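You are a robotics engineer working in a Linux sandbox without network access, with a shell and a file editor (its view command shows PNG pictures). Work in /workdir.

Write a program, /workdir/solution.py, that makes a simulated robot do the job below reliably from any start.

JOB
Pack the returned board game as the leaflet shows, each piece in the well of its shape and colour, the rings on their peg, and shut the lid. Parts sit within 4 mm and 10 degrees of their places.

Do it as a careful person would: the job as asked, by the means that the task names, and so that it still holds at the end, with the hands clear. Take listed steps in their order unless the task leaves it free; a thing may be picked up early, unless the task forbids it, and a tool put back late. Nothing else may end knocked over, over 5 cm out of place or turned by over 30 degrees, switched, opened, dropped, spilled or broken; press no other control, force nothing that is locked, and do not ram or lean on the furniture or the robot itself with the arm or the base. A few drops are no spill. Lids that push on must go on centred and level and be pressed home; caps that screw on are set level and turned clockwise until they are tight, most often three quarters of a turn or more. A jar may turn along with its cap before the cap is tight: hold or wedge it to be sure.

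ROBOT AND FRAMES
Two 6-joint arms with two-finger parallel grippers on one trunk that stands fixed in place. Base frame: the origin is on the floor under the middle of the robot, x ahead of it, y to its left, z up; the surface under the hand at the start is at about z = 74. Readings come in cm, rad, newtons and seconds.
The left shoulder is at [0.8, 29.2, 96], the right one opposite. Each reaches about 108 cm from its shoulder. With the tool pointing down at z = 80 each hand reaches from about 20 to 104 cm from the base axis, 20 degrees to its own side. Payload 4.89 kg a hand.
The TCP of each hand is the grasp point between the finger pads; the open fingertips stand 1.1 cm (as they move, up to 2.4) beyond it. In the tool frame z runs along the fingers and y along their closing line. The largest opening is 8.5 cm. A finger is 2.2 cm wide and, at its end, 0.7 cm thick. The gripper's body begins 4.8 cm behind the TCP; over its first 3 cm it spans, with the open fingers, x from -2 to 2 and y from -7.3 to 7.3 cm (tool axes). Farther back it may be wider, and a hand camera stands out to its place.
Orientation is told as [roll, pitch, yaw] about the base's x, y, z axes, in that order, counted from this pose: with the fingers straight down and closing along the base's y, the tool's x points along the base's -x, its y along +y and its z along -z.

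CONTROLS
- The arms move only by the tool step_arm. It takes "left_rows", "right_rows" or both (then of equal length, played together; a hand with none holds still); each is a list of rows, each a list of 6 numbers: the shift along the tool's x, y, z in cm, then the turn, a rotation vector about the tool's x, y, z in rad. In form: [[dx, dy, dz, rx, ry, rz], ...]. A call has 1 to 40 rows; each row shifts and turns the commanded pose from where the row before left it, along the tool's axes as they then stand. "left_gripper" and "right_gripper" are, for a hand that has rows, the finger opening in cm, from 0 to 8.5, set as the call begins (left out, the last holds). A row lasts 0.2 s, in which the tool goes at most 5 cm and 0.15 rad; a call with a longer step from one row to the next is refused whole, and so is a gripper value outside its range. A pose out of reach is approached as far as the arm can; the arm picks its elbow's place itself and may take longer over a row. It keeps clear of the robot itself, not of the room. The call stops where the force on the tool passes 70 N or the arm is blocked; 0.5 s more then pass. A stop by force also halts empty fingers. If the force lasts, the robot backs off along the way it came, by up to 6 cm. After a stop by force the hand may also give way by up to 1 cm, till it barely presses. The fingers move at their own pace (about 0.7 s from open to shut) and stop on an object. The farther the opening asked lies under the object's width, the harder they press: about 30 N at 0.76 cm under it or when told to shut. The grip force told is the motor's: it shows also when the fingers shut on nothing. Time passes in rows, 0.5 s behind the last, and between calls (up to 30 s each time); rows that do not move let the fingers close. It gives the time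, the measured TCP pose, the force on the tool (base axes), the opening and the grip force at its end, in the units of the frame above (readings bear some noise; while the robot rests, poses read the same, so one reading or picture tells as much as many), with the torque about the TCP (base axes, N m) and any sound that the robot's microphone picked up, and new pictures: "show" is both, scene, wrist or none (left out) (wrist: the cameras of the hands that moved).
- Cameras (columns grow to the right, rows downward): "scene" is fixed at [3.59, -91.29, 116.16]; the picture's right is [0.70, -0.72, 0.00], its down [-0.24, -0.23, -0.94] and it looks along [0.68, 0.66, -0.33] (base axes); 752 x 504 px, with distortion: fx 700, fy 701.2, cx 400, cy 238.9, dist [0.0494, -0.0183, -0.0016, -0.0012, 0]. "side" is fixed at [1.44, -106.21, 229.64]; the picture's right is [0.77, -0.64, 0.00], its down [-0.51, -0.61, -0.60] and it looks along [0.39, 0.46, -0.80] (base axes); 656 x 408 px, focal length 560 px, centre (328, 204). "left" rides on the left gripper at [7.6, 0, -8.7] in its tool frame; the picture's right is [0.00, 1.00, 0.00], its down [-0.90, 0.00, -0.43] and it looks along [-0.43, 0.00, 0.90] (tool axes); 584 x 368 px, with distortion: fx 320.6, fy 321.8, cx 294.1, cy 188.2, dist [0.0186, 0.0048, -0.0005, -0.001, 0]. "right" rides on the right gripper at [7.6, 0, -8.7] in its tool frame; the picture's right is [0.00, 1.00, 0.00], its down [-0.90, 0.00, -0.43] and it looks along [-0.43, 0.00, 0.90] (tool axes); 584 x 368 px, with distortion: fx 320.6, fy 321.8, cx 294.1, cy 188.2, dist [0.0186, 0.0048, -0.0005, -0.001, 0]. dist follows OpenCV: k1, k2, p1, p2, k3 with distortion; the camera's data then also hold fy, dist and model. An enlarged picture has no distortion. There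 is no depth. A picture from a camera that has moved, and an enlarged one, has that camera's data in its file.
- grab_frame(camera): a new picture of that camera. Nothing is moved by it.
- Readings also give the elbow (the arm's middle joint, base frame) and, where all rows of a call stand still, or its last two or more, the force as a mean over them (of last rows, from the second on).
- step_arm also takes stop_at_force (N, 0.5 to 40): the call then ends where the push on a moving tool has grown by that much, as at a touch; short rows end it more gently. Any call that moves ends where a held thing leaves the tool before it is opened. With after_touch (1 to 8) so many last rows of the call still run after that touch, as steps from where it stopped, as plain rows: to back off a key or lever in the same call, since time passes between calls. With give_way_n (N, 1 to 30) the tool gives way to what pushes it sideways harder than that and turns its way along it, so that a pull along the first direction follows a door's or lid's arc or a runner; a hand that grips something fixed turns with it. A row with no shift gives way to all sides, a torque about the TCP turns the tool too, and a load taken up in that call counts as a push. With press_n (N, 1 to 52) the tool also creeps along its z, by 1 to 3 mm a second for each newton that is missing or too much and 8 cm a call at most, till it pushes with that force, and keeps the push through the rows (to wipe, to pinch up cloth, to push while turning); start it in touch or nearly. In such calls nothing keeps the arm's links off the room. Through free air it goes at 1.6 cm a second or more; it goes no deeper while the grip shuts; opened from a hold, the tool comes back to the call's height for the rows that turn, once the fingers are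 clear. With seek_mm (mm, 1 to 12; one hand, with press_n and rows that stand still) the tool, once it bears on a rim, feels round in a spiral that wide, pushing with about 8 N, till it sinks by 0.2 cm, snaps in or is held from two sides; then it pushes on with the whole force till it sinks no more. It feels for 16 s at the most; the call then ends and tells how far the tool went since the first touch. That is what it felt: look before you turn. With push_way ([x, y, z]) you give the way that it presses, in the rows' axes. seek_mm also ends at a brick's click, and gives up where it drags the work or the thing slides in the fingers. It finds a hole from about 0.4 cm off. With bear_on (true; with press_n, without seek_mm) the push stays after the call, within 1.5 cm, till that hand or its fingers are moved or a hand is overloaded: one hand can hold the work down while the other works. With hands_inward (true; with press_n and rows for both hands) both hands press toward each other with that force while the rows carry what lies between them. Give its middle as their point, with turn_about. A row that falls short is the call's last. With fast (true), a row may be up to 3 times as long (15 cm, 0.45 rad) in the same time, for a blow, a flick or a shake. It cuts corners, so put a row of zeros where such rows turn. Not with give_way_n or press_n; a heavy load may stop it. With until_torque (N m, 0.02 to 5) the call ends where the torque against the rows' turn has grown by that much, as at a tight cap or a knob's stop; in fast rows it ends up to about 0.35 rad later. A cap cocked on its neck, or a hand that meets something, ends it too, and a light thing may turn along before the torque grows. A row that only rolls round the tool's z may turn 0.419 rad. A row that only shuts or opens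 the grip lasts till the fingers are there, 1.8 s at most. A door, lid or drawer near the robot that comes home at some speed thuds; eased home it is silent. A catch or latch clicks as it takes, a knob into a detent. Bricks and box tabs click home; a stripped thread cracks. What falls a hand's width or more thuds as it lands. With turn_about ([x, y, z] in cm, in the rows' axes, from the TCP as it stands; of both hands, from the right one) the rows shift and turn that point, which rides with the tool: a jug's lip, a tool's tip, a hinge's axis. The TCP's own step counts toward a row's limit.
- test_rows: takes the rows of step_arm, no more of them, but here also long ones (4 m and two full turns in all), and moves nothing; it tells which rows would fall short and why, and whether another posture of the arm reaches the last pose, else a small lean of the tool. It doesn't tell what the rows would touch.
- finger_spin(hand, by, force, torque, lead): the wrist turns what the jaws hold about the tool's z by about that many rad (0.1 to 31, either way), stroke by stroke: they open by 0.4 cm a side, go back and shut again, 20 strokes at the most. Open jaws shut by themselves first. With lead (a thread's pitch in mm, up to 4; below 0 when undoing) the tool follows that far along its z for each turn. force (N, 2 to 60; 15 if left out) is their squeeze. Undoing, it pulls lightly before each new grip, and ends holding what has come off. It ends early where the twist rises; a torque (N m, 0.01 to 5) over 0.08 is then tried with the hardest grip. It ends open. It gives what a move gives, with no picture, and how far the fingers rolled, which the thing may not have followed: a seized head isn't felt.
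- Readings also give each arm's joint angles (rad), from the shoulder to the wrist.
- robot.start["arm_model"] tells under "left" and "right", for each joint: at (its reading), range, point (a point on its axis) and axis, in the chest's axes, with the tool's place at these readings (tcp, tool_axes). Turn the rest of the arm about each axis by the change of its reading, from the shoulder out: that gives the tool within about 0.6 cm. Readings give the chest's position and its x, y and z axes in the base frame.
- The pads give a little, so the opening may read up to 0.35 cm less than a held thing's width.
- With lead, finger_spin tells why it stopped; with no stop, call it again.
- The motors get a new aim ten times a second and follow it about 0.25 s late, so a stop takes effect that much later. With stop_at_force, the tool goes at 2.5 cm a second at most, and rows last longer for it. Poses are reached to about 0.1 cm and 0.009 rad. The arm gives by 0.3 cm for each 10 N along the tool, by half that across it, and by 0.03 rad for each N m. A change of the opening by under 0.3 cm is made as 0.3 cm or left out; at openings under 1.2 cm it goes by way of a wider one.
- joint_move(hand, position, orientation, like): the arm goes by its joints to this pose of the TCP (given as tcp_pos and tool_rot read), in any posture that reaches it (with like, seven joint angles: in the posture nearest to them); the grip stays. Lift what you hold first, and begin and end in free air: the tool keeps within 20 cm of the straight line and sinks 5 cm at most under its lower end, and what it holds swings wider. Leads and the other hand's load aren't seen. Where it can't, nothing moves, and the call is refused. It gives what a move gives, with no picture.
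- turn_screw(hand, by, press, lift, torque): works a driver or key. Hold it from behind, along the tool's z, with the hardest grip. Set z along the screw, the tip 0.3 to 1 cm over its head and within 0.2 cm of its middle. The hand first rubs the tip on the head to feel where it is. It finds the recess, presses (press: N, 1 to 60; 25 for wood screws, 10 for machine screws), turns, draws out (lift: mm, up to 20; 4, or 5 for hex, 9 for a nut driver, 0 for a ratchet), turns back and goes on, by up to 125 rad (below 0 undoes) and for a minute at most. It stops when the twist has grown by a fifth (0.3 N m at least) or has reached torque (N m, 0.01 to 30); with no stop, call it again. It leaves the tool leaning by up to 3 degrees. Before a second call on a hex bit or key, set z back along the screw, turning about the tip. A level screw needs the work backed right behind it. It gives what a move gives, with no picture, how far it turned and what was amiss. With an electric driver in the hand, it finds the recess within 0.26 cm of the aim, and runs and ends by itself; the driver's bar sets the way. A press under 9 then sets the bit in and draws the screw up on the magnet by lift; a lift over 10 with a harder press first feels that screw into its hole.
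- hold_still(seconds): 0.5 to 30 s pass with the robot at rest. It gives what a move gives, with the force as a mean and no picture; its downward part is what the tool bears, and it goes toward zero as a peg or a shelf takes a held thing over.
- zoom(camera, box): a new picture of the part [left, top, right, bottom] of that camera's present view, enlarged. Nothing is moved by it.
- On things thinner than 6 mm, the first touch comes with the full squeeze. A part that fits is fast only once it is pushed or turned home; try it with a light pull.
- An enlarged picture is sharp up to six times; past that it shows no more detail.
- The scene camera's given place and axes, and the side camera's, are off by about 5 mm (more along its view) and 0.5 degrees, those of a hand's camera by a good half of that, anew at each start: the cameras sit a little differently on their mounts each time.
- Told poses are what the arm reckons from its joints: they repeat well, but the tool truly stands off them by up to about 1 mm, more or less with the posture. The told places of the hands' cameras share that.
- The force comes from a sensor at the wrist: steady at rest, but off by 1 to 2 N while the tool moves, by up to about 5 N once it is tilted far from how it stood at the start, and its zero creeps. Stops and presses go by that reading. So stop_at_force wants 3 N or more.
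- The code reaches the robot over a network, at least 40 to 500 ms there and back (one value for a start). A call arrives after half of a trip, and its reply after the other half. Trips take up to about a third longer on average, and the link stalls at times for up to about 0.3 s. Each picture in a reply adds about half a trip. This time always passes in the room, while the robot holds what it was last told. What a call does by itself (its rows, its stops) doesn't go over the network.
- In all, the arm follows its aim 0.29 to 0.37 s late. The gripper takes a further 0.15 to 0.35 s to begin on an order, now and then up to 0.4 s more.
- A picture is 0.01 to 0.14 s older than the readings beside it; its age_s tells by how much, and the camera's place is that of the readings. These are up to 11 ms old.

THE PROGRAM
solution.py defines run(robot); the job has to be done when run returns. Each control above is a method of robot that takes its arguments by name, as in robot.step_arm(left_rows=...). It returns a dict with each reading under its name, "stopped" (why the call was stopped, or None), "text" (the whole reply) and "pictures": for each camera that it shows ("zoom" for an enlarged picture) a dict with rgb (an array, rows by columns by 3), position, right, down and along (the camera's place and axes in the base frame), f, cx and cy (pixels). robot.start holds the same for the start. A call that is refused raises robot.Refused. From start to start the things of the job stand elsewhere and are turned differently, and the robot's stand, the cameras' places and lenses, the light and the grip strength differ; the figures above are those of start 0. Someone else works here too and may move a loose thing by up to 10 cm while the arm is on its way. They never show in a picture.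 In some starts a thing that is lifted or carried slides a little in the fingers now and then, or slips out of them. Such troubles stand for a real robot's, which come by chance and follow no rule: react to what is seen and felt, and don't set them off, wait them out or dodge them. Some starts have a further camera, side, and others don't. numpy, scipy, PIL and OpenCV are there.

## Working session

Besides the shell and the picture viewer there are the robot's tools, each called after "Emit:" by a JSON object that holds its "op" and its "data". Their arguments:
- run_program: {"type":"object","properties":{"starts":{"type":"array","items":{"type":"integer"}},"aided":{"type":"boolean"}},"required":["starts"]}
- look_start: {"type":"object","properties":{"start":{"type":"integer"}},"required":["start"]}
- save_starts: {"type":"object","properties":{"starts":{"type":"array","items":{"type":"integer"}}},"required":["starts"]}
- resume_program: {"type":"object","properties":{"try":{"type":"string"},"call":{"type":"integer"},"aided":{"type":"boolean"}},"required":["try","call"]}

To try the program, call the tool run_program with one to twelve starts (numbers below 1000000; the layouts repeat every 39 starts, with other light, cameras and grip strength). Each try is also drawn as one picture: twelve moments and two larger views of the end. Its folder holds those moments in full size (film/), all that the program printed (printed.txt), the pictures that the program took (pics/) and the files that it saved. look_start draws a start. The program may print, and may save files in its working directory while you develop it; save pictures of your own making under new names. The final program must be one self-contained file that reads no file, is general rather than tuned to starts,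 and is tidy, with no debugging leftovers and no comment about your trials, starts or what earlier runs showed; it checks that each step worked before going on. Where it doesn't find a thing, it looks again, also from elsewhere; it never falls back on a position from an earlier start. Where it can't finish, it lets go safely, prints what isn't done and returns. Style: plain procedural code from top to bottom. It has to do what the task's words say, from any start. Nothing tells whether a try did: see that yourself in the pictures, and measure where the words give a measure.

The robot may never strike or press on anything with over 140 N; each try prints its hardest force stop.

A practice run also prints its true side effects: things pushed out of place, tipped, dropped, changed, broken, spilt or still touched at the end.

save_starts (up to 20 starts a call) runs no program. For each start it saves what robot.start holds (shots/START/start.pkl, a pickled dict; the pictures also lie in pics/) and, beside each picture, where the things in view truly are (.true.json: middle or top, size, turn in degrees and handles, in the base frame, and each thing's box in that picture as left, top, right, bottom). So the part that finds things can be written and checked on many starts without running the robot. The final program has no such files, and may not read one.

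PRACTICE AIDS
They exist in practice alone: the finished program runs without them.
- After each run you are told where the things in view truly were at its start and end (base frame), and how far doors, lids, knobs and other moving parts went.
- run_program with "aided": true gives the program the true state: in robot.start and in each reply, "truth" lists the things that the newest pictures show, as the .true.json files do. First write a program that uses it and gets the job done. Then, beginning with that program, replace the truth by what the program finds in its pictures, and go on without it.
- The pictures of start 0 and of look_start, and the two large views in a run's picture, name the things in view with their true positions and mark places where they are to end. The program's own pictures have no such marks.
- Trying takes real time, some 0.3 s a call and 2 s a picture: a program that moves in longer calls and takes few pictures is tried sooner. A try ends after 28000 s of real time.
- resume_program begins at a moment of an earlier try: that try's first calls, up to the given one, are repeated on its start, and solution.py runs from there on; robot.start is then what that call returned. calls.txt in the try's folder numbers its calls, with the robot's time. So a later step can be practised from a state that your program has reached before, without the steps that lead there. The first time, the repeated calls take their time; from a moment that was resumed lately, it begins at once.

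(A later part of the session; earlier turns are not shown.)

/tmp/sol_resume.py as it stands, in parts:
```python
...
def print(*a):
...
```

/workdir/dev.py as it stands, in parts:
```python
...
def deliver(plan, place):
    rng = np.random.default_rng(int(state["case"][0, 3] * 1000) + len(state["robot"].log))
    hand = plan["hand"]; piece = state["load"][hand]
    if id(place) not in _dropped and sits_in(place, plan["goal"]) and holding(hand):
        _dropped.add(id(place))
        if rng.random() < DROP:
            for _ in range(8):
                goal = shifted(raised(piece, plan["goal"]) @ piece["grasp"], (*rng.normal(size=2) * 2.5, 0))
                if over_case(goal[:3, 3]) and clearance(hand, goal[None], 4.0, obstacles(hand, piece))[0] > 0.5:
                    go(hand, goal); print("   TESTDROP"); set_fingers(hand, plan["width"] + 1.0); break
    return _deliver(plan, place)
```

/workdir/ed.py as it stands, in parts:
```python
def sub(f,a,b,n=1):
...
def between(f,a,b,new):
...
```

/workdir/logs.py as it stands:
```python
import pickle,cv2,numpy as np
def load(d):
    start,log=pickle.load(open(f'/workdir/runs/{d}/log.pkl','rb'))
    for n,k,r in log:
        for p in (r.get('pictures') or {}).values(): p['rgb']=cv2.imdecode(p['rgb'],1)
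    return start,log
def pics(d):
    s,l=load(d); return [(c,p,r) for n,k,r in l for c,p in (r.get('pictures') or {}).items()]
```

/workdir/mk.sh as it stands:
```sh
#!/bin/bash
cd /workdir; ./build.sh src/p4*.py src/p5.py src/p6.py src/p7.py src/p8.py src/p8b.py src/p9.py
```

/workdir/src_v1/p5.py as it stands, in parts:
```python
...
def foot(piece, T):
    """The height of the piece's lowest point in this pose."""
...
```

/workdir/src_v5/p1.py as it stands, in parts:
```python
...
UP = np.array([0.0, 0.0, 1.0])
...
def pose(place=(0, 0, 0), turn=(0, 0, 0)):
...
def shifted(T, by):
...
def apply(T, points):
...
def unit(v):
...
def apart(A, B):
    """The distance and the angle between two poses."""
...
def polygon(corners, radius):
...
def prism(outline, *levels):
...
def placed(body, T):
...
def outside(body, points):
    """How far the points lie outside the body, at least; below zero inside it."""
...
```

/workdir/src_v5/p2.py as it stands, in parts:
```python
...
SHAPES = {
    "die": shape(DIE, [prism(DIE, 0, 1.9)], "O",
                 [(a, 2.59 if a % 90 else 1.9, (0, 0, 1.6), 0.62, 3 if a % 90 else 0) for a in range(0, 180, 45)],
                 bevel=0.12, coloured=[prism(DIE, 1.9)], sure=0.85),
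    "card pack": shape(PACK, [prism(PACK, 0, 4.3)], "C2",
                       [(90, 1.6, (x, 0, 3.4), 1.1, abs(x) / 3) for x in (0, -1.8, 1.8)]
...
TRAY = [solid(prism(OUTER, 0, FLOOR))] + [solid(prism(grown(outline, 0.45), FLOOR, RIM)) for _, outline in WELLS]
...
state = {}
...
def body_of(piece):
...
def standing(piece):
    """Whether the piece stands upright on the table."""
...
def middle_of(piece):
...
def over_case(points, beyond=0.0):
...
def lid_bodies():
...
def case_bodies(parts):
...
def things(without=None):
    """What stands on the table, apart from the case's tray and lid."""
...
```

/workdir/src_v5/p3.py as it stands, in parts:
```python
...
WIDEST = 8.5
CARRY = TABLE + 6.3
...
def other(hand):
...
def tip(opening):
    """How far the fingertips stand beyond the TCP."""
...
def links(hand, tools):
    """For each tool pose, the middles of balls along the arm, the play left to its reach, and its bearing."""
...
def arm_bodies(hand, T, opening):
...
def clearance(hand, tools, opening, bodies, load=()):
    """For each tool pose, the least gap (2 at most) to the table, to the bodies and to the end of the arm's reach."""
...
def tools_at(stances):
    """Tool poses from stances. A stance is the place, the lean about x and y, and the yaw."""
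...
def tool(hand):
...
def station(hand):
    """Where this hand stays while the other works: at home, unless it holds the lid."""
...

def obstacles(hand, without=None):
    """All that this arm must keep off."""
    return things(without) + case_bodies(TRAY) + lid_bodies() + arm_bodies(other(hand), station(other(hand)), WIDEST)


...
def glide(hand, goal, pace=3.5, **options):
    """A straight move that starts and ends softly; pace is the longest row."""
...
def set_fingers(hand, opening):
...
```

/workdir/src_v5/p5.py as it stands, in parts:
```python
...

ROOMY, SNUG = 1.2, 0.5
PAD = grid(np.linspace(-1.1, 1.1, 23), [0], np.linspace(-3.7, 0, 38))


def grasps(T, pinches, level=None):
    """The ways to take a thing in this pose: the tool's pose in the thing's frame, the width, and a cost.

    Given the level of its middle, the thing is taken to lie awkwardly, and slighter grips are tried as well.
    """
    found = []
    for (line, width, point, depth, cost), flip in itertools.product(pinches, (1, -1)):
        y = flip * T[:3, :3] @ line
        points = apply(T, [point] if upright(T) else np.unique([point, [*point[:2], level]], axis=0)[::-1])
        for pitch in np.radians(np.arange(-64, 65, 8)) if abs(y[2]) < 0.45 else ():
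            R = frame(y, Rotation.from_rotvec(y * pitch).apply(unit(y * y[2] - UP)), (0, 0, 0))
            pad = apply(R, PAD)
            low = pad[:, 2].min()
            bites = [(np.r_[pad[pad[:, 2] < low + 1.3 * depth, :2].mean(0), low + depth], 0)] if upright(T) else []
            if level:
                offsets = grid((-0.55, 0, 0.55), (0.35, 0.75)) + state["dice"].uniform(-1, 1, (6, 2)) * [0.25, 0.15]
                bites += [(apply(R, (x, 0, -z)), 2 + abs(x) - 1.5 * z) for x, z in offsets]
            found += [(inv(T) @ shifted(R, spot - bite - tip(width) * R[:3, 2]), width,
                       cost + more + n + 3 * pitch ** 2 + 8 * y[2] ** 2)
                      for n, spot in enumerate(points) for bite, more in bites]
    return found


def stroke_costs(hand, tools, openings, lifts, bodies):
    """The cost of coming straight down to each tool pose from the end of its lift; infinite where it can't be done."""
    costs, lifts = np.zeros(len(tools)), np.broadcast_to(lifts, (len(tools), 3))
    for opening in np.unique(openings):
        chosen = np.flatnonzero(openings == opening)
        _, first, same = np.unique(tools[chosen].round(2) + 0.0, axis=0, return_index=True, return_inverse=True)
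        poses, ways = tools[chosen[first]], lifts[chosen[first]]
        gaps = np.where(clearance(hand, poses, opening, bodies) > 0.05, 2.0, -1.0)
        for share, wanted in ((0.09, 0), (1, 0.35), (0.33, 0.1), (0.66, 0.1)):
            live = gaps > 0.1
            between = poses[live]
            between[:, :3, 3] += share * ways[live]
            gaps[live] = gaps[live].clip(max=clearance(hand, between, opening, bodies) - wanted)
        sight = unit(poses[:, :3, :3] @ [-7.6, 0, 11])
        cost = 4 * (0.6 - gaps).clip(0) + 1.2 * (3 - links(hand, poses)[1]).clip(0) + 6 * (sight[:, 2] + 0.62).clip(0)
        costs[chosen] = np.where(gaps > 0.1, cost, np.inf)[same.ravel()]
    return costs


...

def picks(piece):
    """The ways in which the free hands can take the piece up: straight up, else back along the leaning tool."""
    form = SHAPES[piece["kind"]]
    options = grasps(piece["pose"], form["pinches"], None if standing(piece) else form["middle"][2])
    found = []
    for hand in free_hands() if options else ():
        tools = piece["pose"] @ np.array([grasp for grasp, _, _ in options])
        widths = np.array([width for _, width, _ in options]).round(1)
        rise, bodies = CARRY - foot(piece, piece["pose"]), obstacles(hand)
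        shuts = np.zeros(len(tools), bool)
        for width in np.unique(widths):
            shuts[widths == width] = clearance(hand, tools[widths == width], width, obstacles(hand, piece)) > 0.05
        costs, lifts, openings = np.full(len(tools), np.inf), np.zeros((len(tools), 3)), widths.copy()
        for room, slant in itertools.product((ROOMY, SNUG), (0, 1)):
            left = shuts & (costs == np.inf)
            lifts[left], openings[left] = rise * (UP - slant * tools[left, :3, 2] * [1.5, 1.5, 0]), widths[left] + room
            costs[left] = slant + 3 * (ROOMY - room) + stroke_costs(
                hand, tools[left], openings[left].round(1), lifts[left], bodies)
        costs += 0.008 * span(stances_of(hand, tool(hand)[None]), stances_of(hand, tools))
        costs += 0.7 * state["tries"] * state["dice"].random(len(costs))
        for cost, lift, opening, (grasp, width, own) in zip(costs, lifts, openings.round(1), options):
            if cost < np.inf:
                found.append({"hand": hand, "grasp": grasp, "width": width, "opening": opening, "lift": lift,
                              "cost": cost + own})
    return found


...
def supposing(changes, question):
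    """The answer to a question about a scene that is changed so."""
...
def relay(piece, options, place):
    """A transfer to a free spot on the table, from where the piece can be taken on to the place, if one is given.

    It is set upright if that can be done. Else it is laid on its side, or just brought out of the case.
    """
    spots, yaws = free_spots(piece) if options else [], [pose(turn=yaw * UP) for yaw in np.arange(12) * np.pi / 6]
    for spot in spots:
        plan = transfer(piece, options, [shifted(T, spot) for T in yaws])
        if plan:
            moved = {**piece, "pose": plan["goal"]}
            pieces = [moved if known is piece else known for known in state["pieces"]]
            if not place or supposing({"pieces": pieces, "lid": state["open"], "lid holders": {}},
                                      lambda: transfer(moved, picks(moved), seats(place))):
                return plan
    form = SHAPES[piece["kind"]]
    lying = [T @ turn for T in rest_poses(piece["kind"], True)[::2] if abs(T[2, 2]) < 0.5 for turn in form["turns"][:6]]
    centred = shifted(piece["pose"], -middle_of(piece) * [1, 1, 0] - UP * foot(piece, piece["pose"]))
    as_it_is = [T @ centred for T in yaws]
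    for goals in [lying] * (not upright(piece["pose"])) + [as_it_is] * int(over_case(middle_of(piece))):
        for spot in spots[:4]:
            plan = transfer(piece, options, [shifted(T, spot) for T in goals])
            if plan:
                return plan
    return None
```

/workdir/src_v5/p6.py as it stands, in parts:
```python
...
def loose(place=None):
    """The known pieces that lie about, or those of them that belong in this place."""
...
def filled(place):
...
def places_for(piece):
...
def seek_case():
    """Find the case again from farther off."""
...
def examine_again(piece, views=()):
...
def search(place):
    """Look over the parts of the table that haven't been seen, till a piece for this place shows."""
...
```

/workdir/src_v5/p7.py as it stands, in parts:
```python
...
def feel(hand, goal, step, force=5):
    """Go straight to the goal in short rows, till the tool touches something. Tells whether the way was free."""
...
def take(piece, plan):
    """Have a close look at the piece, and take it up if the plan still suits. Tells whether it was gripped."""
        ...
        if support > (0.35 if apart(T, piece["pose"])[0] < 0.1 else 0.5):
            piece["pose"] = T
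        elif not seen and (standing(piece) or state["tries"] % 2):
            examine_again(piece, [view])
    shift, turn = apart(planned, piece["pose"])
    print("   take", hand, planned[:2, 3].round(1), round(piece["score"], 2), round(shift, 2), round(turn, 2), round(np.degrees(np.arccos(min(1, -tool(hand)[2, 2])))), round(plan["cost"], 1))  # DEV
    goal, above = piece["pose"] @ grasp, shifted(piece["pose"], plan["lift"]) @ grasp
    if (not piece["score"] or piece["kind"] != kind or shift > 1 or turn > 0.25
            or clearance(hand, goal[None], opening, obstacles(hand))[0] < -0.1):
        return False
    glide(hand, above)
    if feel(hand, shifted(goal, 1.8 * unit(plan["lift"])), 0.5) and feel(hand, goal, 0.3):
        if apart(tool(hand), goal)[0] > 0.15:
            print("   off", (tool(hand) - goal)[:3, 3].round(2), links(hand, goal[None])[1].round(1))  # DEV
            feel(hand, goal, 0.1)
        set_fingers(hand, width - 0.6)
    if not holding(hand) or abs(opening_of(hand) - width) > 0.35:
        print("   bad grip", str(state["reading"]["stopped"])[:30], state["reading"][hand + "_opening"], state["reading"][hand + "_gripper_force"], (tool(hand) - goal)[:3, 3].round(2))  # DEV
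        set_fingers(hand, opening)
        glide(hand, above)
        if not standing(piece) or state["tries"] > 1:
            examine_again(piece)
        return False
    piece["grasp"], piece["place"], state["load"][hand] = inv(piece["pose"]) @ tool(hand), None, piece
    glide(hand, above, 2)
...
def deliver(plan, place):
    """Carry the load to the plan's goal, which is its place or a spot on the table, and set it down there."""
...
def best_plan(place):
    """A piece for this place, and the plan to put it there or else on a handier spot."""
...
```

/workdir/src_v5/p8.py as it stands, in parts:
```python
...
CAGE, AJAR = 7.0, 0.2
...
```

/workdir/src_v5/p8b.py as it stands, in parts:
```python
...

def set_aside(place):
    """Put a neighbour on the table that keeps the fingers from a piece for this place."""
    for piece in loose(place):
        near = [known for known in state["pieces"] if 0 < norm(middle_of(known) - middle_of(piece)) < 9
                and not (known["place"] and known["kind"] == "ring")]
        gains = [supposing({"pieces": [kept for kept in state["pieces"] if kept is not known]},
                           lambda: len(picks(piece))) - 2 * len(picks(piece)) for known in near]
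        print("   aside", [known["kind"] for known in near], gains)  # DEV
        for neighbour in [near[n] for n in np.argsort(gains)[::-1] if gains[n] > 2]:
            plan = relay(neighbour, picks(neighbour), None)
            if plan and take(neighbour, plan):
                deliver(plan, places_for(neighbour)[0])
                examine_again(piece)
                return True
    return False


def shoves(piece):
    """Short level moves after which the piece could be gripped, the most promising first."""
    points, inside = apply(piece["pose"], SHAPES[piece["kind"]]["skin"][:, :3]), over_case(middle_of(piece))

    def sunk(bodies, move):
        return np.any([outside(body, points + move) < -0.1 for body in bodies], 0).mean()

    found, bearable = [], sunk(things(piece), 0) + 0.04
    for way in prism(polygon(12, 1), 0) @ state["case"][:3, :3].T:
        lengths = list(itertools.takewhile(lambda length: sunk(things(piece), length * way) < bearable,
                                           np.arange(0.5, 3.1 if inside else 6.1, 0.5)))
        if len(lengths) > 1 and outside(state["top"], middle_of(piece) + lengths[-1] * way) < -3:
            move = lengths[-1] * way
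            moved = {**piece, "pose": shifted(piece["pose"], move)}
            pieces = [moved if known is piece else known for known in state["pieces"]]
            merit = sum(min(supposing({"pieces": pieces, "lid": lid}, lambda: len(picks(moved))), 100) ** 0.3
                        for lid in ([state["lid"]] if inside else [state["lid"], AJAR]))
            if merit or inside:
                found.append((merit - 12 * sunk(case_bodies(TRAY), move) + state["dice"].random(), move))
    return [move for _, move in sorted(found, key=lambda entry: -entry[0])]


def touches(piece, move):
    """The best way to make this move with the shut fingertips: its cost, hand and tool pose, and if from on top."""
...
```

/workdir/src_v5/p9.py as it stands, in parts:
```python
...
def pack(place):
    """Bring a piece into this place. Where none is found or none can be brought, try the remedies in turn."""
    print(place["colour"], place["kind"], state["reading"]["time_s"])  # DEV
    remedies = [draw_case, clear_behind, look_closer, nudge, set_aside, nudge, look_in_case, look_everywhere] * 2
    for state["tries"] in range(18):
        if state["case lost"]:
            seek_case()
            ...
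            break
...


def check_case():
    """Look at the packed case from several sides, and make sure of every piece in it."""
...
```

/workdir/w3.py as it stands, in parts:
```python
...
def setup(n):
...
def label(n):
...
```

```bash
cd /workdir && diff -r src src_v5 && export OMP_NUM_THREADS=1 && cat > w4.py <<'E'
import sys; sys.argv.append('x')
exec(open('w3.py').read())
def grabs(piece):
    form, T = SHAPES[piece["kind"]], piece["pose"]
    points = apply(T, np.vstack([form["skin"][:, :3], form["edges"][:, :3], form["whole"]["corners"]]))
    dice = state["dice"]; found=[]
    N=3000
    stances = np.c_[middle_of(piece) + dice.uniform(-1, 1, (N, 3)) * [1.5, 1.5, 0.9], 0.3 * dice.normal(size=(N, 2)), dice.uniform(-np.pi, np.pi, N)]
    for R in tools_at(stances):
        x, y, z = apply(inv(R), points).T
        edge = np.maximum(abs(x) - 1.1, z)
        within, well = edge < 0, edge < -0.15
        if well.sum() < 10: continue
        ends = y[within].min(), y[within].max()
        width = ends[1] - ends[0]
        if y[well].min() - ends[0] > 0.02 or ends[1] - y[well].max() > 0.02: continue
        a, b = (np.c_[x, z][well & (abs(y - end) < 0.05)] for end in ends)
        if norm(a[:, None] - b, axis=2).min() > 0.15 * width: continue
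        found.append((inv(T) @ R @ pose((0, sum(ends) / 2, -tip(width))), round(width,1), 4))
    return found
_g=grasps
for n in range(len(W)):
    p=setup(n); r=[]; allp=state['pieces']; t=TRAY[:]
    t0=time.time(); G=grabs(p); t0=time.time()-t0
    for gen in (0,1):
        grasps=(lambda *a: G) if gen else _g
        for sink in (0,0.35):
            TRAY[1:]=[placed(b,pose(-sink*UP)) for b in t[1:]]
            state['pieces']=allp; a=len(picks(p)); state['pieces']=[p]; r.append((a,len(picks(p))))
    TRAY[:]=t
    print(label(n)[:52].ljust(52),r,len(G),round(t0,1),flush=True)
E
time python3 w4.py
```

```text
0 36 yellow beacon [3.4 9.  2.7] z[-0. -0.  1.]      [(0, 70), (0, 128), (39, 67), (39, 72)] 331 0.1
1 37 blue beacon [-2.7  8.   1.6] z[-0.2 -1.  -0. ]  [(0, 0), (13, 4), (0, 0), (2, 2)] 349 0.1
2 37 blue beacon [-3.2  6.7  1.6] z[-0.2 -1.  -0. ]  [(0, 0), (54, 36), (4, 8), (11, 29)] 336 0.1
3 37 yellow beacon [4.  6.  1.7] z[-0.5  0.9 -0. ]   [(0, 2), (0, 134), (0, 15), (2, 71)] 331 0.1
4 40 orange ring [13.1  0.9  1.3] z[ 0.1 -0.2  1. ]  [(0, 0), (0, 0), (0, 1), (0, 4)] 617 0.1
5 40 red beacon [-14.7   6.6   1.6] z[-0.1 -1.  -0.  [(0, 2), (0, 10), (1, 3), (1, 7)] 323 0.1
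6 40 red beacon [-14.8   5.    1.6] z[-0.1 -1.   0.  [(0, 0), (0, 9), (0, 1), (0, 3)] 342 0.1
7 40 red beacon [-14.7   7.6   1.5] z[-0.3 -1.  -0.1 [(0, 0), (0, 0), (0, 0), (0, 0)] 342 0.1
8 41 green boat [4.2 9.2 2. ] z[-0.3  0.9 -0.4]      [(0, 0), (0, 0), (4, 4), (11, 11)] 261 0.1
9 42 blue boat [-4.2 -2.2  1.9] z[-0.1 -0.7 -0.7]    [(0, 0), (0, 0), (75, 78), (125, 139)] 256 0.1
10 43 black sand timer [8.3 0.5 2.7] z[ 0.6  0.2 -0. [(26, 346), (48, 566), (212, 289), (214, 314)] 263 0.1
11 43 black sand timer [10.   1.5  1.7] z[ 0.8  0.6  [(0, 16), (4, 66), (13, 22), (18, 38)] 350 0.1
12 43 green beacon [-1.1  5.3  1.9] z[-0.8 -0.3 -0.5 [(0, 99), (2, 366), (12, 65), (18, 143)] 293 0.2
13 44 teal card pack [-6.4 -8.2  2.8] z[0.1 0.9 0.5] [(0, 398), (0, 499), (10, 162), (10, 181)] 249 0.1
14 44 green beacon [3.6 9.3 1.7] z[1.  0.3 0. ]      [(0, 0), (0, 0), (0, 0), (0, 0)] 327 0.1
15 46 yellow boat [12.  -4.7  2.3] z[-0. -1. -0.]    [(12, 199), (10, 403), (18, 66), (23, 78)] 246 0.1
16 46 green beacon [4.  9.4 2. ] z[1.  0.1 0.1]      [(0, 0), (2, 2), (6, 6), (9, 9)] 315 0.1
17 49 red boat [-12.7  -5.2   2.1] z[-0.  -0.8  0.6] [(0, 0), (0, 0), (0, 23), (0, 32)] 194 0.1
18 49 orange ring [9.6 1.  1. ] z[ 0. -0.  1.]       [(0, 3), (0, 1), (0, 0), (0, 0)] 643 0.1
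19 49 green beacon [3.9 6.  1.5] z[ 0.4 -0.9 -0. ]   [(0, 0), (0, 25), (0, 6), (3, 38)] 332 0.1
20 49 green beacon [3.  7.4 1.5] z[ 0.3 -1.   0. ]   [(0, 0), (13, 8), (0, 2), (0, 2)] 361 0.1
21 57 green island [ 6.9 -1.2  2.5] z[0.4 0.6 0.7]   [(0, 445), (0, 682), (27, 246), (31, 323)] 316 0.1
real	1m43.283s
user	1m40.667s
sys	0m1.049s
```

```bash
cd /workdir && export OMP_NUM_THREADS=1 && cat > w5.py <<'E'
from logs import *
import numpy as np
for d in ('023_start49','023_start40','023_start46'):
    s,log=load(d)
    for i,(n,k,r) in enumerate(log):
        if k.get('stop_at_force')==5 and r['stopped']:
            h='left' if 'left_rows' in k else 'right'
            print(d,i,np.round(np.array(r[h+'_wrist_force'])-log[i-1][2][h+'_wrist_force'],1),r[h+'_tcp_pos'],log[i+1][2][h+'_tcp_pos'],np.round(np.array(log[i+1][2][h+'_wrist_force'])-log[i-1][2][h+'_wrist_force'],1),r['stopped'][:200])
E
python3 w5.py | cut -c1-330 | head -14
```

```text
023_start49 891 [-0.2  0.   1.1] [77.01, -8.35, 77.66] [77.01, -8.35, 77.67] [-0.3 -0.3  0.6] stopped in row 6 (right hand): the force on the tool changed by as much as was asked; the commanded pose now lies on the row's line, as far along as the tool got
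023_start40 629 [ 0.1 -0.3  0.6] [83.01, -10.54, 78.94] [83.02, -10.53, 78.94] [-0.2  0.1  0.4] stopped in row 3 (right hand): the force on the tool changed by as much as was asked; the commanded pose now lies on the row's line, as far along as the tool got
```

```bash
cd /workdir && export OMP_NUM_THREADS=1 && cat > e6.py <<'E'
from ed import *
sub('p5.py','ROOMY, SNUG = 1.2, 0.5\n','ROOMY, SNUG = 1.2, 0.5\nSHORT = 0.35  # So much short of a slight grip may the fingertips come to rest on the wells\' rims.\n')
sub('p5.py','''def stroke_costs(''','''def slight_grasps(piece):
    """Grips on any two parts of the piece that lie across from each other and well within the pads."""
    form, T, dice = SHAPES[piece["kind"]], piece["pose"], state["dice"]
    points = apply(T, np.vstack([form["skin"][:, :3], form["edges"][:, :3], form["whole"]["corners"]]))
    tips = middle_of(piece) + dice.uniform(-1, 1, (24000, 3)) * [1.5, 1.5, 0.9]
    found = []
    for R in tools_at(np.c_[tips, 0.33 * dice.normal(size=(24000, 2)), dice.uniform(-np.pi, np.pi, 24000)]):
        x, y, z = ((points - R[:3, 3]) @ R[:3, :3]).T
        depth = -np.maximum(abs(x) - 1.1, z)
        covered, deep = y[depth > 0], depth > 0.15
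        if deep.sum() > 10 and np.ptp(covered) - np.ptp(y[deep]) < 0.03:
            width, ends = np.ptp(covered), (covered.min(), covered.max())
            a, b = (np.c_[x, z, depth][deep & (abs(y - end) < 0.05)] for end in ends)
            if norm(a[:, None, :2] - b[:, :2], axis=2).min() < 0.15 * width:
                cost = 8 - 6 * min(a[:, 2].max(), b[:, 2].max(), 0.6) + 6 * (1 + R[2, 2]) + norm(
                    (middle_of(piece) - apply(R, (a[:, 0].mean(), 0, a[:, 1].mean())))[:2] @ R[:2, [0, 2]])
                found.append((inv(T) @ R @ pose((0, sum(ends) / 2, -tip(width))), width, cost))
    return found


def stroke_costs(''')
sub('p5.py','''def picks(piece):
    """The ways in which the free hands can take the piece up: straight up, else back along the leaning tool."""
    form = SHAPES[piece["kind"]]
    options = grasps(piece["pose"], form["pinches"], None if standing(piece) else form["middle"][2])
''','''def picks(piece, slight=False):
    """The ways in which the free hands can take the piece up: straight up, else back along the leaning tool."""
    form, short = SHAPES[piece["kind"]], SHORT * slight
    options = grasps(piece["pose"], form["pinches"], None if standing(piece) else form["middle"][2])
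    options += slight_grasps(piece) if slight else []
''')
sub('p5.py','''        rise, bodies = CARRY - foot(piece, piece["pose"]), obstacles(hand)
        shuts = np.zeros(len(tools), bool)
        for width in np.unique(widths):
            shuts[widths == width] = clearance(hand, tools[widths == width], width, obstacles(hand, piece)) > 0.05
''','''        rise, shuts = CARRY - foot(piece, piece["pose"]), np.zeros(len(tools), bool)
        bodies, others = obstacles(hand, None, short), obstacles(hand, piece, short)
        for width in np.unique(widths):
            shuts[widths == width] = clearance(hand, tools[widths == width], width, others) > 0.05
''')
sub('p5.py','''                              "cost": cost + own})''','''                              "short": short, "cost": cost + own})''')
sub('p3.py','''def obstacles(hand, without=None):
    """All that this arm must keep off."""
    return things(without) + case_bodies(TRAY) + lid_bodies() + arm_bodies(other(hand), station(other(hand)), WIDEST)
''','''def obstacles(hand, without=None, short=0.0):
    """All that this arm must keep off. The wells' rims count as so much short of their height."""
    tray = case_bodies(TRAY[:1] + [placed(rim, pose(-short * UP)) for rim in TRAY[1:]])
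    return things(without) + tray + lid_bodies() + arm_bodies(other(hand), station(other(hand)), WIDEST)
''')
sub('p7.py','''obstacles(hand))[0] < -0.1):
        return False
    glide(hand, above)
    if feel(hand, shifted(goal, 1.8 * unit(plan["lift"])), 0.5) and feel(hand, goal, 0.3):
        if apart(tool(hand), goal)[0] > 0.15:
            print("   off", (tool(hand) - goal)[:3, 3].round(2), links(hand, goal[None])[1].round(1))  # DEV
            feel(hand, goal, 0.1)
        set_fingers(hand, width - 0.6)
''','''obstacles(hand, None, plan["short"]))[0] < -0.1):
        return False
    glide(hand, above)
    free = feel(hand, shifted(goal, 1.8 * unit(plan["lift"])), 0.5) and feel(hand, goal, 0.3)
    if free and apart(tool(hand), goal)[0] > 0.15:
        print("   off", (tool(hand) - goal)[:3, 3].round(2), links(hand, goal[None])[1].round(1))  # DEV
        feel(hand, goal, 0.1)
    if free or apart(tool(hand), goal)[0] < 1.5 * plan["short"]:
        print("   short", free, (tool(hand) - goal)[:3, 3].round(2), plan["short"]) if plan["short"] else 0  # DEV
        set_fingers(hand, width - 0.6)
''')
E
python3 e6.py && cat > w6.py <<'E'
import sys; A=sys.argv[1:]; sys.argv.append('x')
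exec(open('w3.py').read())
for n in map(int,A) if A else range(len(W)):
    p=setup(n); allp=state['pieces']; t0=time.time(); a=picks(p,True); t0=time.time()-t0
    pl=relay(p,a,None)
    state['pieces']=[p]; b=picks(p,True)
    print(label(n)[:52].ljust(52),len(a),len(b),round(t0,1),pl and (round(pl['cost'],1),round(pl['width'],2),pl['goal'][2,2].round(1)),flush=True)
E
time python3 w6.py
```

```text
0 36 yellow beacon [3.4 9.  2.7] z[-0. -0.  1.]      346 867 2.9 (np.float64(5.2), np.float64(1.92), np.float64(1.0))
1 37 blue beacon [-2.7  8.   1.6] z[-0.2 -1.  -0. ]  41 48 2.9 (np.float64(10.7), np.float64(2.28), np.float64(1.0))
2 37 blue beacon [-3.2  6.7  1.6] z[-0.2 -1.  -0. ]  105 230 3.3 (np.float64(7.8), 2.3, np.float64(1.0))
3 37 yellow beacon [4.  6.  1.7] z[-0.5  0.9 -0. ]   2 705 2.7 (np.float64(8.5), np.float64(2.28), np.float64(0.0))
4 40 orange ring [13.1  0.9  1.3] z[ 0.1 -0.2  1. ]  1 17 3.2 (np.float64(11.8), np.float64(3.53), np.float64(1.0))
5 40 red beacon [-14.7   6.6   1.6] z[-0.1 -1.  -0.  3 40 3.4 (np.float64(8.7), np.float64(3.46), np.float64(0.0))
6 40 red beacon [-14.8   5.    1.6] z[-0.1 -1.   0.  1 45 3.0 (np.float64(9.5), np.float64(3.51), np.float64(0.0))
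7 40 red beacon [-14.7   7.6   1.5] z[-0.3 -1.  -0.1 0 0 3.4 None
8 41 green boat [4.2 9.2 2. ] z[-0.3  0.9 -0.4]      141 135 2.7 (np.float64(6.7), np.float64(5.32), np.float64(0.0))
9 42 blue boat [-4.2 -2.2  1.9] z[-0.1 -0.7 -0.7]    880 1112 4.4 (np.float64(7.5), np.float64(5.59), np.float64(0.0))
10 43 black sand timer [8.3 0.5 2.7] z[ 0.6  0.2 -0. 1690 3280 4.6 (np.float64(7.4), np.float64(2.81), np.float64(0.0))
11 43 black sand timer [10.   1.5  1.7] z[ 0.8  0.6  198 444 3.7 (np.float64(14.7), np.float64(2.81), np.float64(1.0))
12 43 green beacon [-1.1  5.3  1.9] z[-0.8 -0.3 -0.5 155 1589 3.0 (np.float64(7.6), np.float64(2.31), np.float64(0.0))
13 44 teal card pack [-6.4 -8.2  2.8] z[0.1 0.9 0.5] 100 1679 3.4 (np.float64(8.3), np.float64(2.79), np.float64(1.0))
14 44 green beacon [3.6 9.3 1.7] z[1.  0.3 0. ]      18 8 2.8 (np.float64(7.5), np.float64(3.51), np.float64(0.0))
15 46 yellow boat [12.  -4.7  2.3] z[-0. -1. -0.]    251 1096 3.4 (np.float64(7.2), 1.8, np.float64(0.0))
16 46 green beacon [4.  9.4 2. ] z[1.  0.1 0.1]      49 48 2.6 (np.float64(6.4), np.float64(4.31), np.float64(0.0))
17 49 red boat [-12.7  -5.2   2.1] z[-0.  -0.8  0.6] 10 292 1.8 (np.float64(8.9), np.float64(3.65), np.float64(0.0))
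18 49 orange ring [9.6 1.  1. ] z[ 0. -0.  1.]       0 15 3.9 None
19 49 green beacon [3.9 6.  1.5] z[ 0.4 -0.9 -0. ]   11 317 2.5 (np.float64(7.4), 2.3, np.float64(0.0))
20 49 green beacon [3.  7.4 1.5] z[ 0.3 -1.   0. ]   30 38 2.6 (np.float64(3.8), 2.3, np.float64(0.0))
21 57 green island [ 6.9 -1.2  2.5] z[0.4 0.6 0.7]   214 3214 3.3 (np.float64(9.2), np.float64(3.74), np.float64(1.0))
real	2m45.357s
user	2m43.042s
sys	0m1.195s
```

```bash
cd /workdir && export OMP_NUM_THREADS=1 && cat > e7.py <<'E'
from ed import *
between('p5.py','def slight_grasps(','def stroke_costs(','''def slight_grasps(piece):
    """Grips on any two parts of the piece that lie across from each other and well within the pads."""
    form, dice = SHAPES[piece["kind"]], state["dice"]
    points = np.vstack([form["skin"][:, :3], form["edges"][:, :3], form["whole"]["corners"]])
    tips = middle_of(piece) + dice.uniform(-1, 1, (30000, 3)) * [1.5, 1.5, 0.9]
    stances = np.c_[tips, 0.33 * dice.normal(size=(30000, 2)), dice.uniform(-np.pi, np.pi, 30000)]
    found = []
    for R, lean in zip(inv(piece["pose"]) @ tools_at(stances), norm(stances[:, 3:5], axis=1)):
        x, y, z = ((points - R[:3, 3]) @ R[:3, :3]).T
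        depth = -np.maximum(abs(x) - 1.1, z)
        deep = depth > 0.15
        if deep.sum() < 10 or np.ptp(y[depth > 0]) > np.ptp(y[deep]) + 0.03:
            continue
        ends, width = (y[deep].min(), y[deep].max()), np.ptp(y[deep])
        a, b = (np.c_[x, z, depth][deep & (abs(y - end) < 0.05)] for end in ends)
        pads = apply(R, np.vstack([PAD + [0, end, 0] for end in ends]))
        if (norm(a[:, None, :2] - b[:, :2], axis=2).min() < 0.15 * width
                and min(outside(body, pads).min() for body in form["bodies"]) > -0.03):
            lever = norm(a[:, :2].mean(0) - apply(inv(R), form["middle"])[[0, 2]])
            found.append((R @ pose((0, sum(ends) / 2, -tip(width))), width,
                          8 + lever + 3 * lean ** 2 - 6 * min(a[:, 2].max(), b[:, 2].max(), 0.6)))
    return found


''')
E
cat ed.py; python3 e7.py && grep -n "def slight_grasps\|def stroke_costs" src/p5.py && time python3 w6.py
```

```text
def sub(f,a,b,n=1):
    f='/workdir/src/'+f; s=open(f).read(); assert s.count(a)>=1,(f,a); assert n==0 or s.count(a)==n,(f,a,s.count(a)); open(f,'w').write(s.replace(a,b))
def between(f,a,b,new):
    f='/workdir/src/'+f; s=open(f).read(); i=s.index(a); j=s.index(b,i) if b else len(s); open(f,'w').write(s[:i]+new+s[j:])
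31:def slight_grasps(piece):
55:def stroke_costs(hand, tools, openings, lifts, bodies):
0 36 yellow beacon [3.4 9.  2.7] z[-0. -0.  1.]      233 719 4.4 (np.float64(6.6), np.float64(1.92), np.float64(1.0))
1 37 blue beacon [-2.7  8.   1.6] z[-0.2 -1.  -0. ]  36 43 4.6 (np.float64(3.5), 2.3, np.float64(0.0))
2 37 blue beacon [-3.2  6.7  1.6] z[-0.2 -1.  -0. ]  103 219 4.7 (np.float64(7.5), 2.3, np.float64(1.0))
3 37 yellow beacon [4.  6.  1.7] z[-0.5  0.9 -0. ]   0 713 4.7 None
4 40 orange ring [13.1  0.9  1.3] z[ 0.1 -0.2  1. ]  1 19 5.6 (np.float64(11.4), np.float64(3.52), np.float64(1.0))
5 40 red beacon [-14.7   6.6   1.6] z[-0.1 -1.  -0.  0 47 5.2 None
6 40 red beacon [-14.8   5.    1.6] z[-0.1 -1.   0.  2 48 5.2 (np.float64(10.0), np.float64(3.46), np.float64(0.0))
7 40 red beacon [-14.7   7.6   1.5] z[-0.3 -1.  -0.1 0 0 5.3 None
8 41 green boat [4.2 9.2 2. ] z[-0.3  0.9 -0.4]      155 131 3.4 (np.float64(7.1), np.float64(5.56), np.float64(0.0))
9 42 blue boat [-4.2 -2.2  1.9] z[-0.1 -0.7 -0.7]    762 918 3.6 (np.float64(6.3), np.float64(5.52), np.float64(0.0))
10 43 black sand timer [8.3 0.5 2.7] z[ 0.6  0.2 -0. 818 2039 6.2 (np.float64(8.1), np.float64(2.81), np.float64(0.0))
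11 43 black sand timer [10.   1.5  1.7] z[ 0.8  0.6  144 288 7.1 (np.float64(6.2), np.float64(5.21), np.float64(0.0))
12 43 green beacon [-1.1  5.3  1.9] z[-0.8 -0.3 -0.5 129 1504 5.0 (np.float64(8.0), np.float64(2.31), np.float64(0.0))
13 44 teal card pack [-6.4 -8.2  2.8] z[0.1 0.9 0.5] 7 1416 2.5 (np.float64(9.4), np.float64(6.42), np.float64(1.0))
14 44 green beacon [3.6 9.3 1.7] z[1.  0.3 0. ]      6 2 4.6 (np.float64(9.4), np.float64(4.28), np.float64(0.0))
15 46 yellow boat [12.  -4.7  2.3] z[-0. -1. -0.]    85 872 3.9 (np.float64(7.2), 1.8, np.float64(0.0))
16 46 green beacon [4.  9.4 2. ] z[1.  0.1 0.1]      64 74 4.7 (np.float64(7.1), np.float64(4.36), np.float64(0.0))
17 49 red boat [-12.7  -5.2   2.1] z[-0.  -0.8  0.6] 3 291 2.4 (np.float64(9.5), np.float64(5.32), np.float64(0.0))
18 49 orange ring [9.6 1.  1. ] z[ 0. -0.  1.]       1 15 6.2 (np.float64(9.3), np.float64(3.52), np.float64(1.0))
19 49 green beacon [3.9 6.  1.5] z[ 0.4 -0.9 -0. ]   16 240 4.3 (np.float64(7.4), 2.3, np.float64(0.0))
20 49 green beacon [3.  7.4 1.5] z[ 0.3 -1.   0. ]   38 50 4.4 (np.float64(3.2), 2.3, np.float64(0.0))
21 57 green island [ 6.9 -1.2  2.5] z[0.4 0.6 0.7]   100 2960 3.5 (np.float64(8.8), np.float64(3.68), np.float64(1.0))
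real	3m46.832s
user	3m43.996s
sys	0m0.898s
```

```bash
cd /workdir && export OMP_NUM_THREADS=1 && cat > e8.py <<'E'
from ed import *
sub('p5.py','''def picks(piece, slight=False):
    """The ways in which the free hands can take the piece up: straight up, else back along the leaning tool."""
    form, short = SHAPES[piece["kind"]], SHORT * slight
    options = grasps(piece["pose"], form["pinches"], None if standing(piece) else form["middle"][2])
    options += slight_grasps(piece) if slight else []
''','''def picks(piece, slight=()):
    """The ways in which the free hands can take the piece up: straight up, else back along the leaning tool."""
    form, short = SHAPES[piece["kind"]], SHORT * bool(slight)
    options = [*grasps(piece["pose"], form["pinches"], None if standing(piece) else form["middle"][2]), *slight]
''')
sub('p5.py','Given the level of its middle, the thing is taken to lie awkwardly, and slighter grips are tried as well.','Given the level of its middle, the thing is taken to lie awkwardly, and grips round that level are tried as well.')
between('p8b.py','def set_aside(','def shoves(','''def dig_out(place):
    """Bring a piece that no sound grip suits to a free spot on the table by a slight one."""
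    for piece in loose(place):
        plan = relay(piece, picks(piece, slight_grasps(piece)), None)
        if plan:
            print("   dig", round(plan["width"], 2), round(plan["goal"][2, 2], 1))  # DEV
            if take(piece, plan):
                deliver(plan, places_for(piece)[0])
            return True
    return False


def in_the_way(piece, pick):
    """The other pieces that bar this pick, the highest first."""
    tools = np.array([shifted(piece["pose"], share * pick["lift"]) @ pick["grasp"] for share in (0, 0.1, 0.33, 0.66)])
    return sorted((known for known in state["pieces"] if 0 < norm(middle_of(known) - middle_of(piece)) < 14
                   and clearance(pick["hand"], tools, pick["opening"], [body_of(known)]).min() < 0.1),
                  key=lambda known: -middle_of(known)[2])


def set_aside(place):
    """Put the neighbours on the table that keep the fingers from a piece for this place, and dig it out."""
    for piece in loose(place):
        options = supposing({"pieces": [piece]}, lambda: picks(piece, slight_grasps(piece)))
        options = [(pick["cost"], in_the_way(piece, pick)) for pick in sorted(options, key=lambda p: p["cost"])[:200]]
        _, neighbours = min((pair for pair in options if pair[1]), default=(0, []),
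                            key=lambda pair: pair[0] + 3 * len(pair[1]))
        print("   aside", len(options), [(known["colour"], known["kind"]) for known in neighbours])  # DEV
        for neighbour in neighbours:
            plan = relay(neighbour, picks(neighbour), None)
            if plan and take(neighbour, plan):
                deliver(plan, places_for(neighbour)[0])
        if neighbours:
            examine_again(piece)
            dig_out(place)
            return True
    return False


''')
sub('p8b.py','''    found, bearable = [], sunk(things(piece), 0) + 0.04
''','''    found, bearable, slight = [], sunk(things(piece), 0) + 0.04, slight_grasps(piece) if inside else ()
''')
sub('p8b.py','''            pieces = [moved if known is piece else known for known in state["pieces"]]
            merit = sum(min(supposing({"pieces": pieces, "lid": lid}, lambda: len(picks(moved))), 100) ** 0.3
''','''            pieces = [moved] + [known for known in state["pieces"] if known is not piece and not known["place"]]
            merit = sum(min(supposing({"pieces": pieces, "lid": lid}, lambda: len(picks(moved, slight))), 100) ** 0.3
''')
between('p9.py','    remedies = [draw_case','def check_case(','''    remedies = 2 * [draw_case, clear_behind, look_closer, dig_out, dig_out, set_aside, nudge, dig_out, set_aside, nudge,
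                    dig_out, look_in_case, look_everywhere]
    for state["tries"] in range(24):
        if state["case lost"]:
            seek_case()
        if filled(place) or not remedies:
            break
        first = places_for(place)[0]
        piece, plan = best_plan(first) if search(first) else (None, None)
        if plan and take(piece, plan):
            deliver(plan, first)
        if not plan:  # DEV
            print("   no plan", [(piece["pose"][:2, 3].round(), round(piece["score"], 2)) for piece in loose(place)])  # DEV
        while not plan and remedies and not remedies.pop(0)(first):
            pass


''')
E
python3 e8.py && cat resume.sh build.sh && python3 - <<'E'
import pickle
for n,(d,c,p) in enumerate(pickle.load(open('/workdir/wedged.pkl','rb'))): print(n,d,c,p['colour'],p['kind'])
E
```

```text
#!/bin/bash
# usage: resume.sh RUN PICTURECALL 'python body'
cd /workdir
cat > /tmp/t_res.py <<F
def run(robot):
    import pickle
    state.update(pickle.loads(pickle.load(open("/workdir/runs/$1/states.pkl", "rb"))[$2]))
    state.update(robot=robot, reading=robot.start); state.setdefault("lid holders", {})
    for p in state["pieces"]:
        if p["place"]: p["place"] = [q for q in PLACES if np.allclose(q["pose"], p["place"]["pose"])][0]
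    lenses = pickle.load(open("/workdir/runs/$1/log.pkl", "rb"))[0]["pictures"]
    robot.start["pictures"] = lenses
$(echo "$3" | sed 's/^/    /')
F
./build.sh src/p4*.py src/p5.py src/p6.py src/p7.py src/p8.py src/p8b.py src/p9.py /tmp/t_res.py
#!/bin/bash
# joins the parts and the recorder; DROPS = share of test drops
cd /workdir; cat src/p1.py src/p2.py src/p3.py "$@" dev.py | sed "s/DROP = DROPS/DROP = ${DROPS:-0}/; s/^BUDGET = 1000/BUDGET = ${BUDGET:-1000}/" > solution.py; python3 -m py_compile solution.py
0 023_start36 621 yellow beacon
1 023_start37 647 blue beacon
2 023_start37 663 blue beacon
3 023_start37 767 yellow beacon
4 023_start40 641 orange ring
5 023_start40 865 red beacon
6 023_start40 894 red beacon
7 023_start40 912 red beacon
8 023_start41 236 green boat
9 023_start42 228 blue boat
10 023_start43 274 black sand timer
11 023_start43 301 black sand timer
12 023_start43 616 green beacon
13 023_start44 138 teal card pack
14 023_start44 685 green beacon
15 023_start46 210 yellow boat
16 023_start46 680 green beacon
17 023_start49 168 red boat
18 023_start49 530 orange ring
19 023_start49 737 green beacon
20 023_start49 829 green beacon
21 023_start57 483 green island
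```

```bash
cd /workdir && export OMP_NUM_THREADS=1 && sed -i 's/if rng.random() < DROP:/if rng.random() < DROP * {"beacon": 2, "ring": 1.2, "boat": 0.8}.get(piece["kind"], 0.3):/' dev.py && DROPS=0.3 BUDGET=1300 ./mk.sh && cat > w7.py <<'E'
import sys; A=sys.argv[1:]; sys.argv.append('x')
exec(open('w3.py').read())
def take(piece,plan): print('   take',piece['kind'],round(plan['cost'],1)); piece['place']=None; piece['pose']=plan['goal']; return False
def examine_again(p): pass
for n in map(int,A):
    p=setup(n); print(label(n)); t0=time.time()
    place=places_for(p)[0]
    if n==7: print([(m@state['case'][:3,:3]).round(1) for m in shoves(p)])
    else: print(set_aside(place))
    print(round(time.time()-t0),'s',flush=True)
E
python3 w7.py 3 4 5 7 18
```

```text
3 37 yellow beacon [4.  6.  1.7] z[-0.5  0.9 -0. ]
   aside 200 [('green', 'island')]
   take island 2.2
   dig 2.3 0.0
   take beacon 2.1
True
13 s
4 40 orange ring [13.1  0.9  1.3] z[ 0.1 -0.2  1. ]
   aside 17 [('yellow', 'boat')]
   take boat 0.7
   dig 3.53 1.0
   take ring 9.6
True
10 s
5 40 red beacon [-14.7   6.6   1.6] z[-0.1 -1.  -0. ]
   aside 33 [('green', 'island')]
   take island 1.1
   dig 4.25 0.0
   take beacon 11.4
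True
12 s
7 40 red beacon [-14.7   7.6   1.5] z[-0.3 -1.  -0.1]
[array([ 1.3, -2.2,  0. ]), array([ 2.2, -1.2,  0. ]), array([-0., -3.,  0.]), array([3., 0., 0.]), array([0.5, 0.9, 0. ]), array([1.3, 0.7, 0. ])]
14 s
18 49 orange ring [9.6 1.  1. ] z[ 0. -0.  1.]
   aside 23 [('black', 'sand timer')]
   take sand timer 1.0
True
15 s
```

```bash
cd /workdir && export OMP_NUM_THREADS=1 && cat > e9.py <<'E'
from ed import *
between('p8b.py','def shoves(','def touches(','''def shoves(piece):
    """Short level moves after which the piece could be gripped, the most promising first."""
    points, inside = apply(piece["pose"], SHAPES[piece["kind"]]["skin"][:, :3]), over_case(middle_of(piece))
    bodies, slight = things(piece) + case_bodies(TRAY), slight_grasps(piece) if inside else ()

    def sunk(move):
        return np.any([outside(body, points + move) < -0.1 for body in bodies], 0).mean()

    found, bearable = [], sunk(0) + 0.04
    for way in prism(polygon(12, 1), 0) @ state["case"][:3, :3].T:
        lengths = list(itertools.takewhile(lambda length: sunk(length * way) < bearable,
                                           np.arange(0.5, 3.1 if inside else 6.1, 0.5)))
        if len(lengths) > 1 and outside(state["top"], middle_of(piece) + lengths[-1] * way) < -3:
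            move = lengths[-1] * way
            moved = {**piece, "pose": shifted(piece["pose"], move)}
            pieces = [moved] + [known for known in loose() if known is not piece]
            merit = sum(min(supposing({"pieces": pieces, "lid": lid}, lambda: len(picks(moved, slight))), 100) ** 0.3
                        for lid in ([state["lid"]] if inside else [state["lid"], AJAR]))
            if merit or inside:
                found.append((merit + state["dice"].random(), move))
    return [move for _, move in sorted(found, key=lambda entry: -entry[0])]


''')
E
python3 e9.py && python3 w7.py 7 && DROPS=0.3 BUDGET=1300 ./mk.sh
```

```text
7 40 red beacon [-14.7   7.6   1.5] z[-0.3 -1.  -0.1]
[array([-0., -3.,  0.]), array([0.9, 0.5, 0. ]), array([0.5, 0.9, 0. ])]
9 s
```

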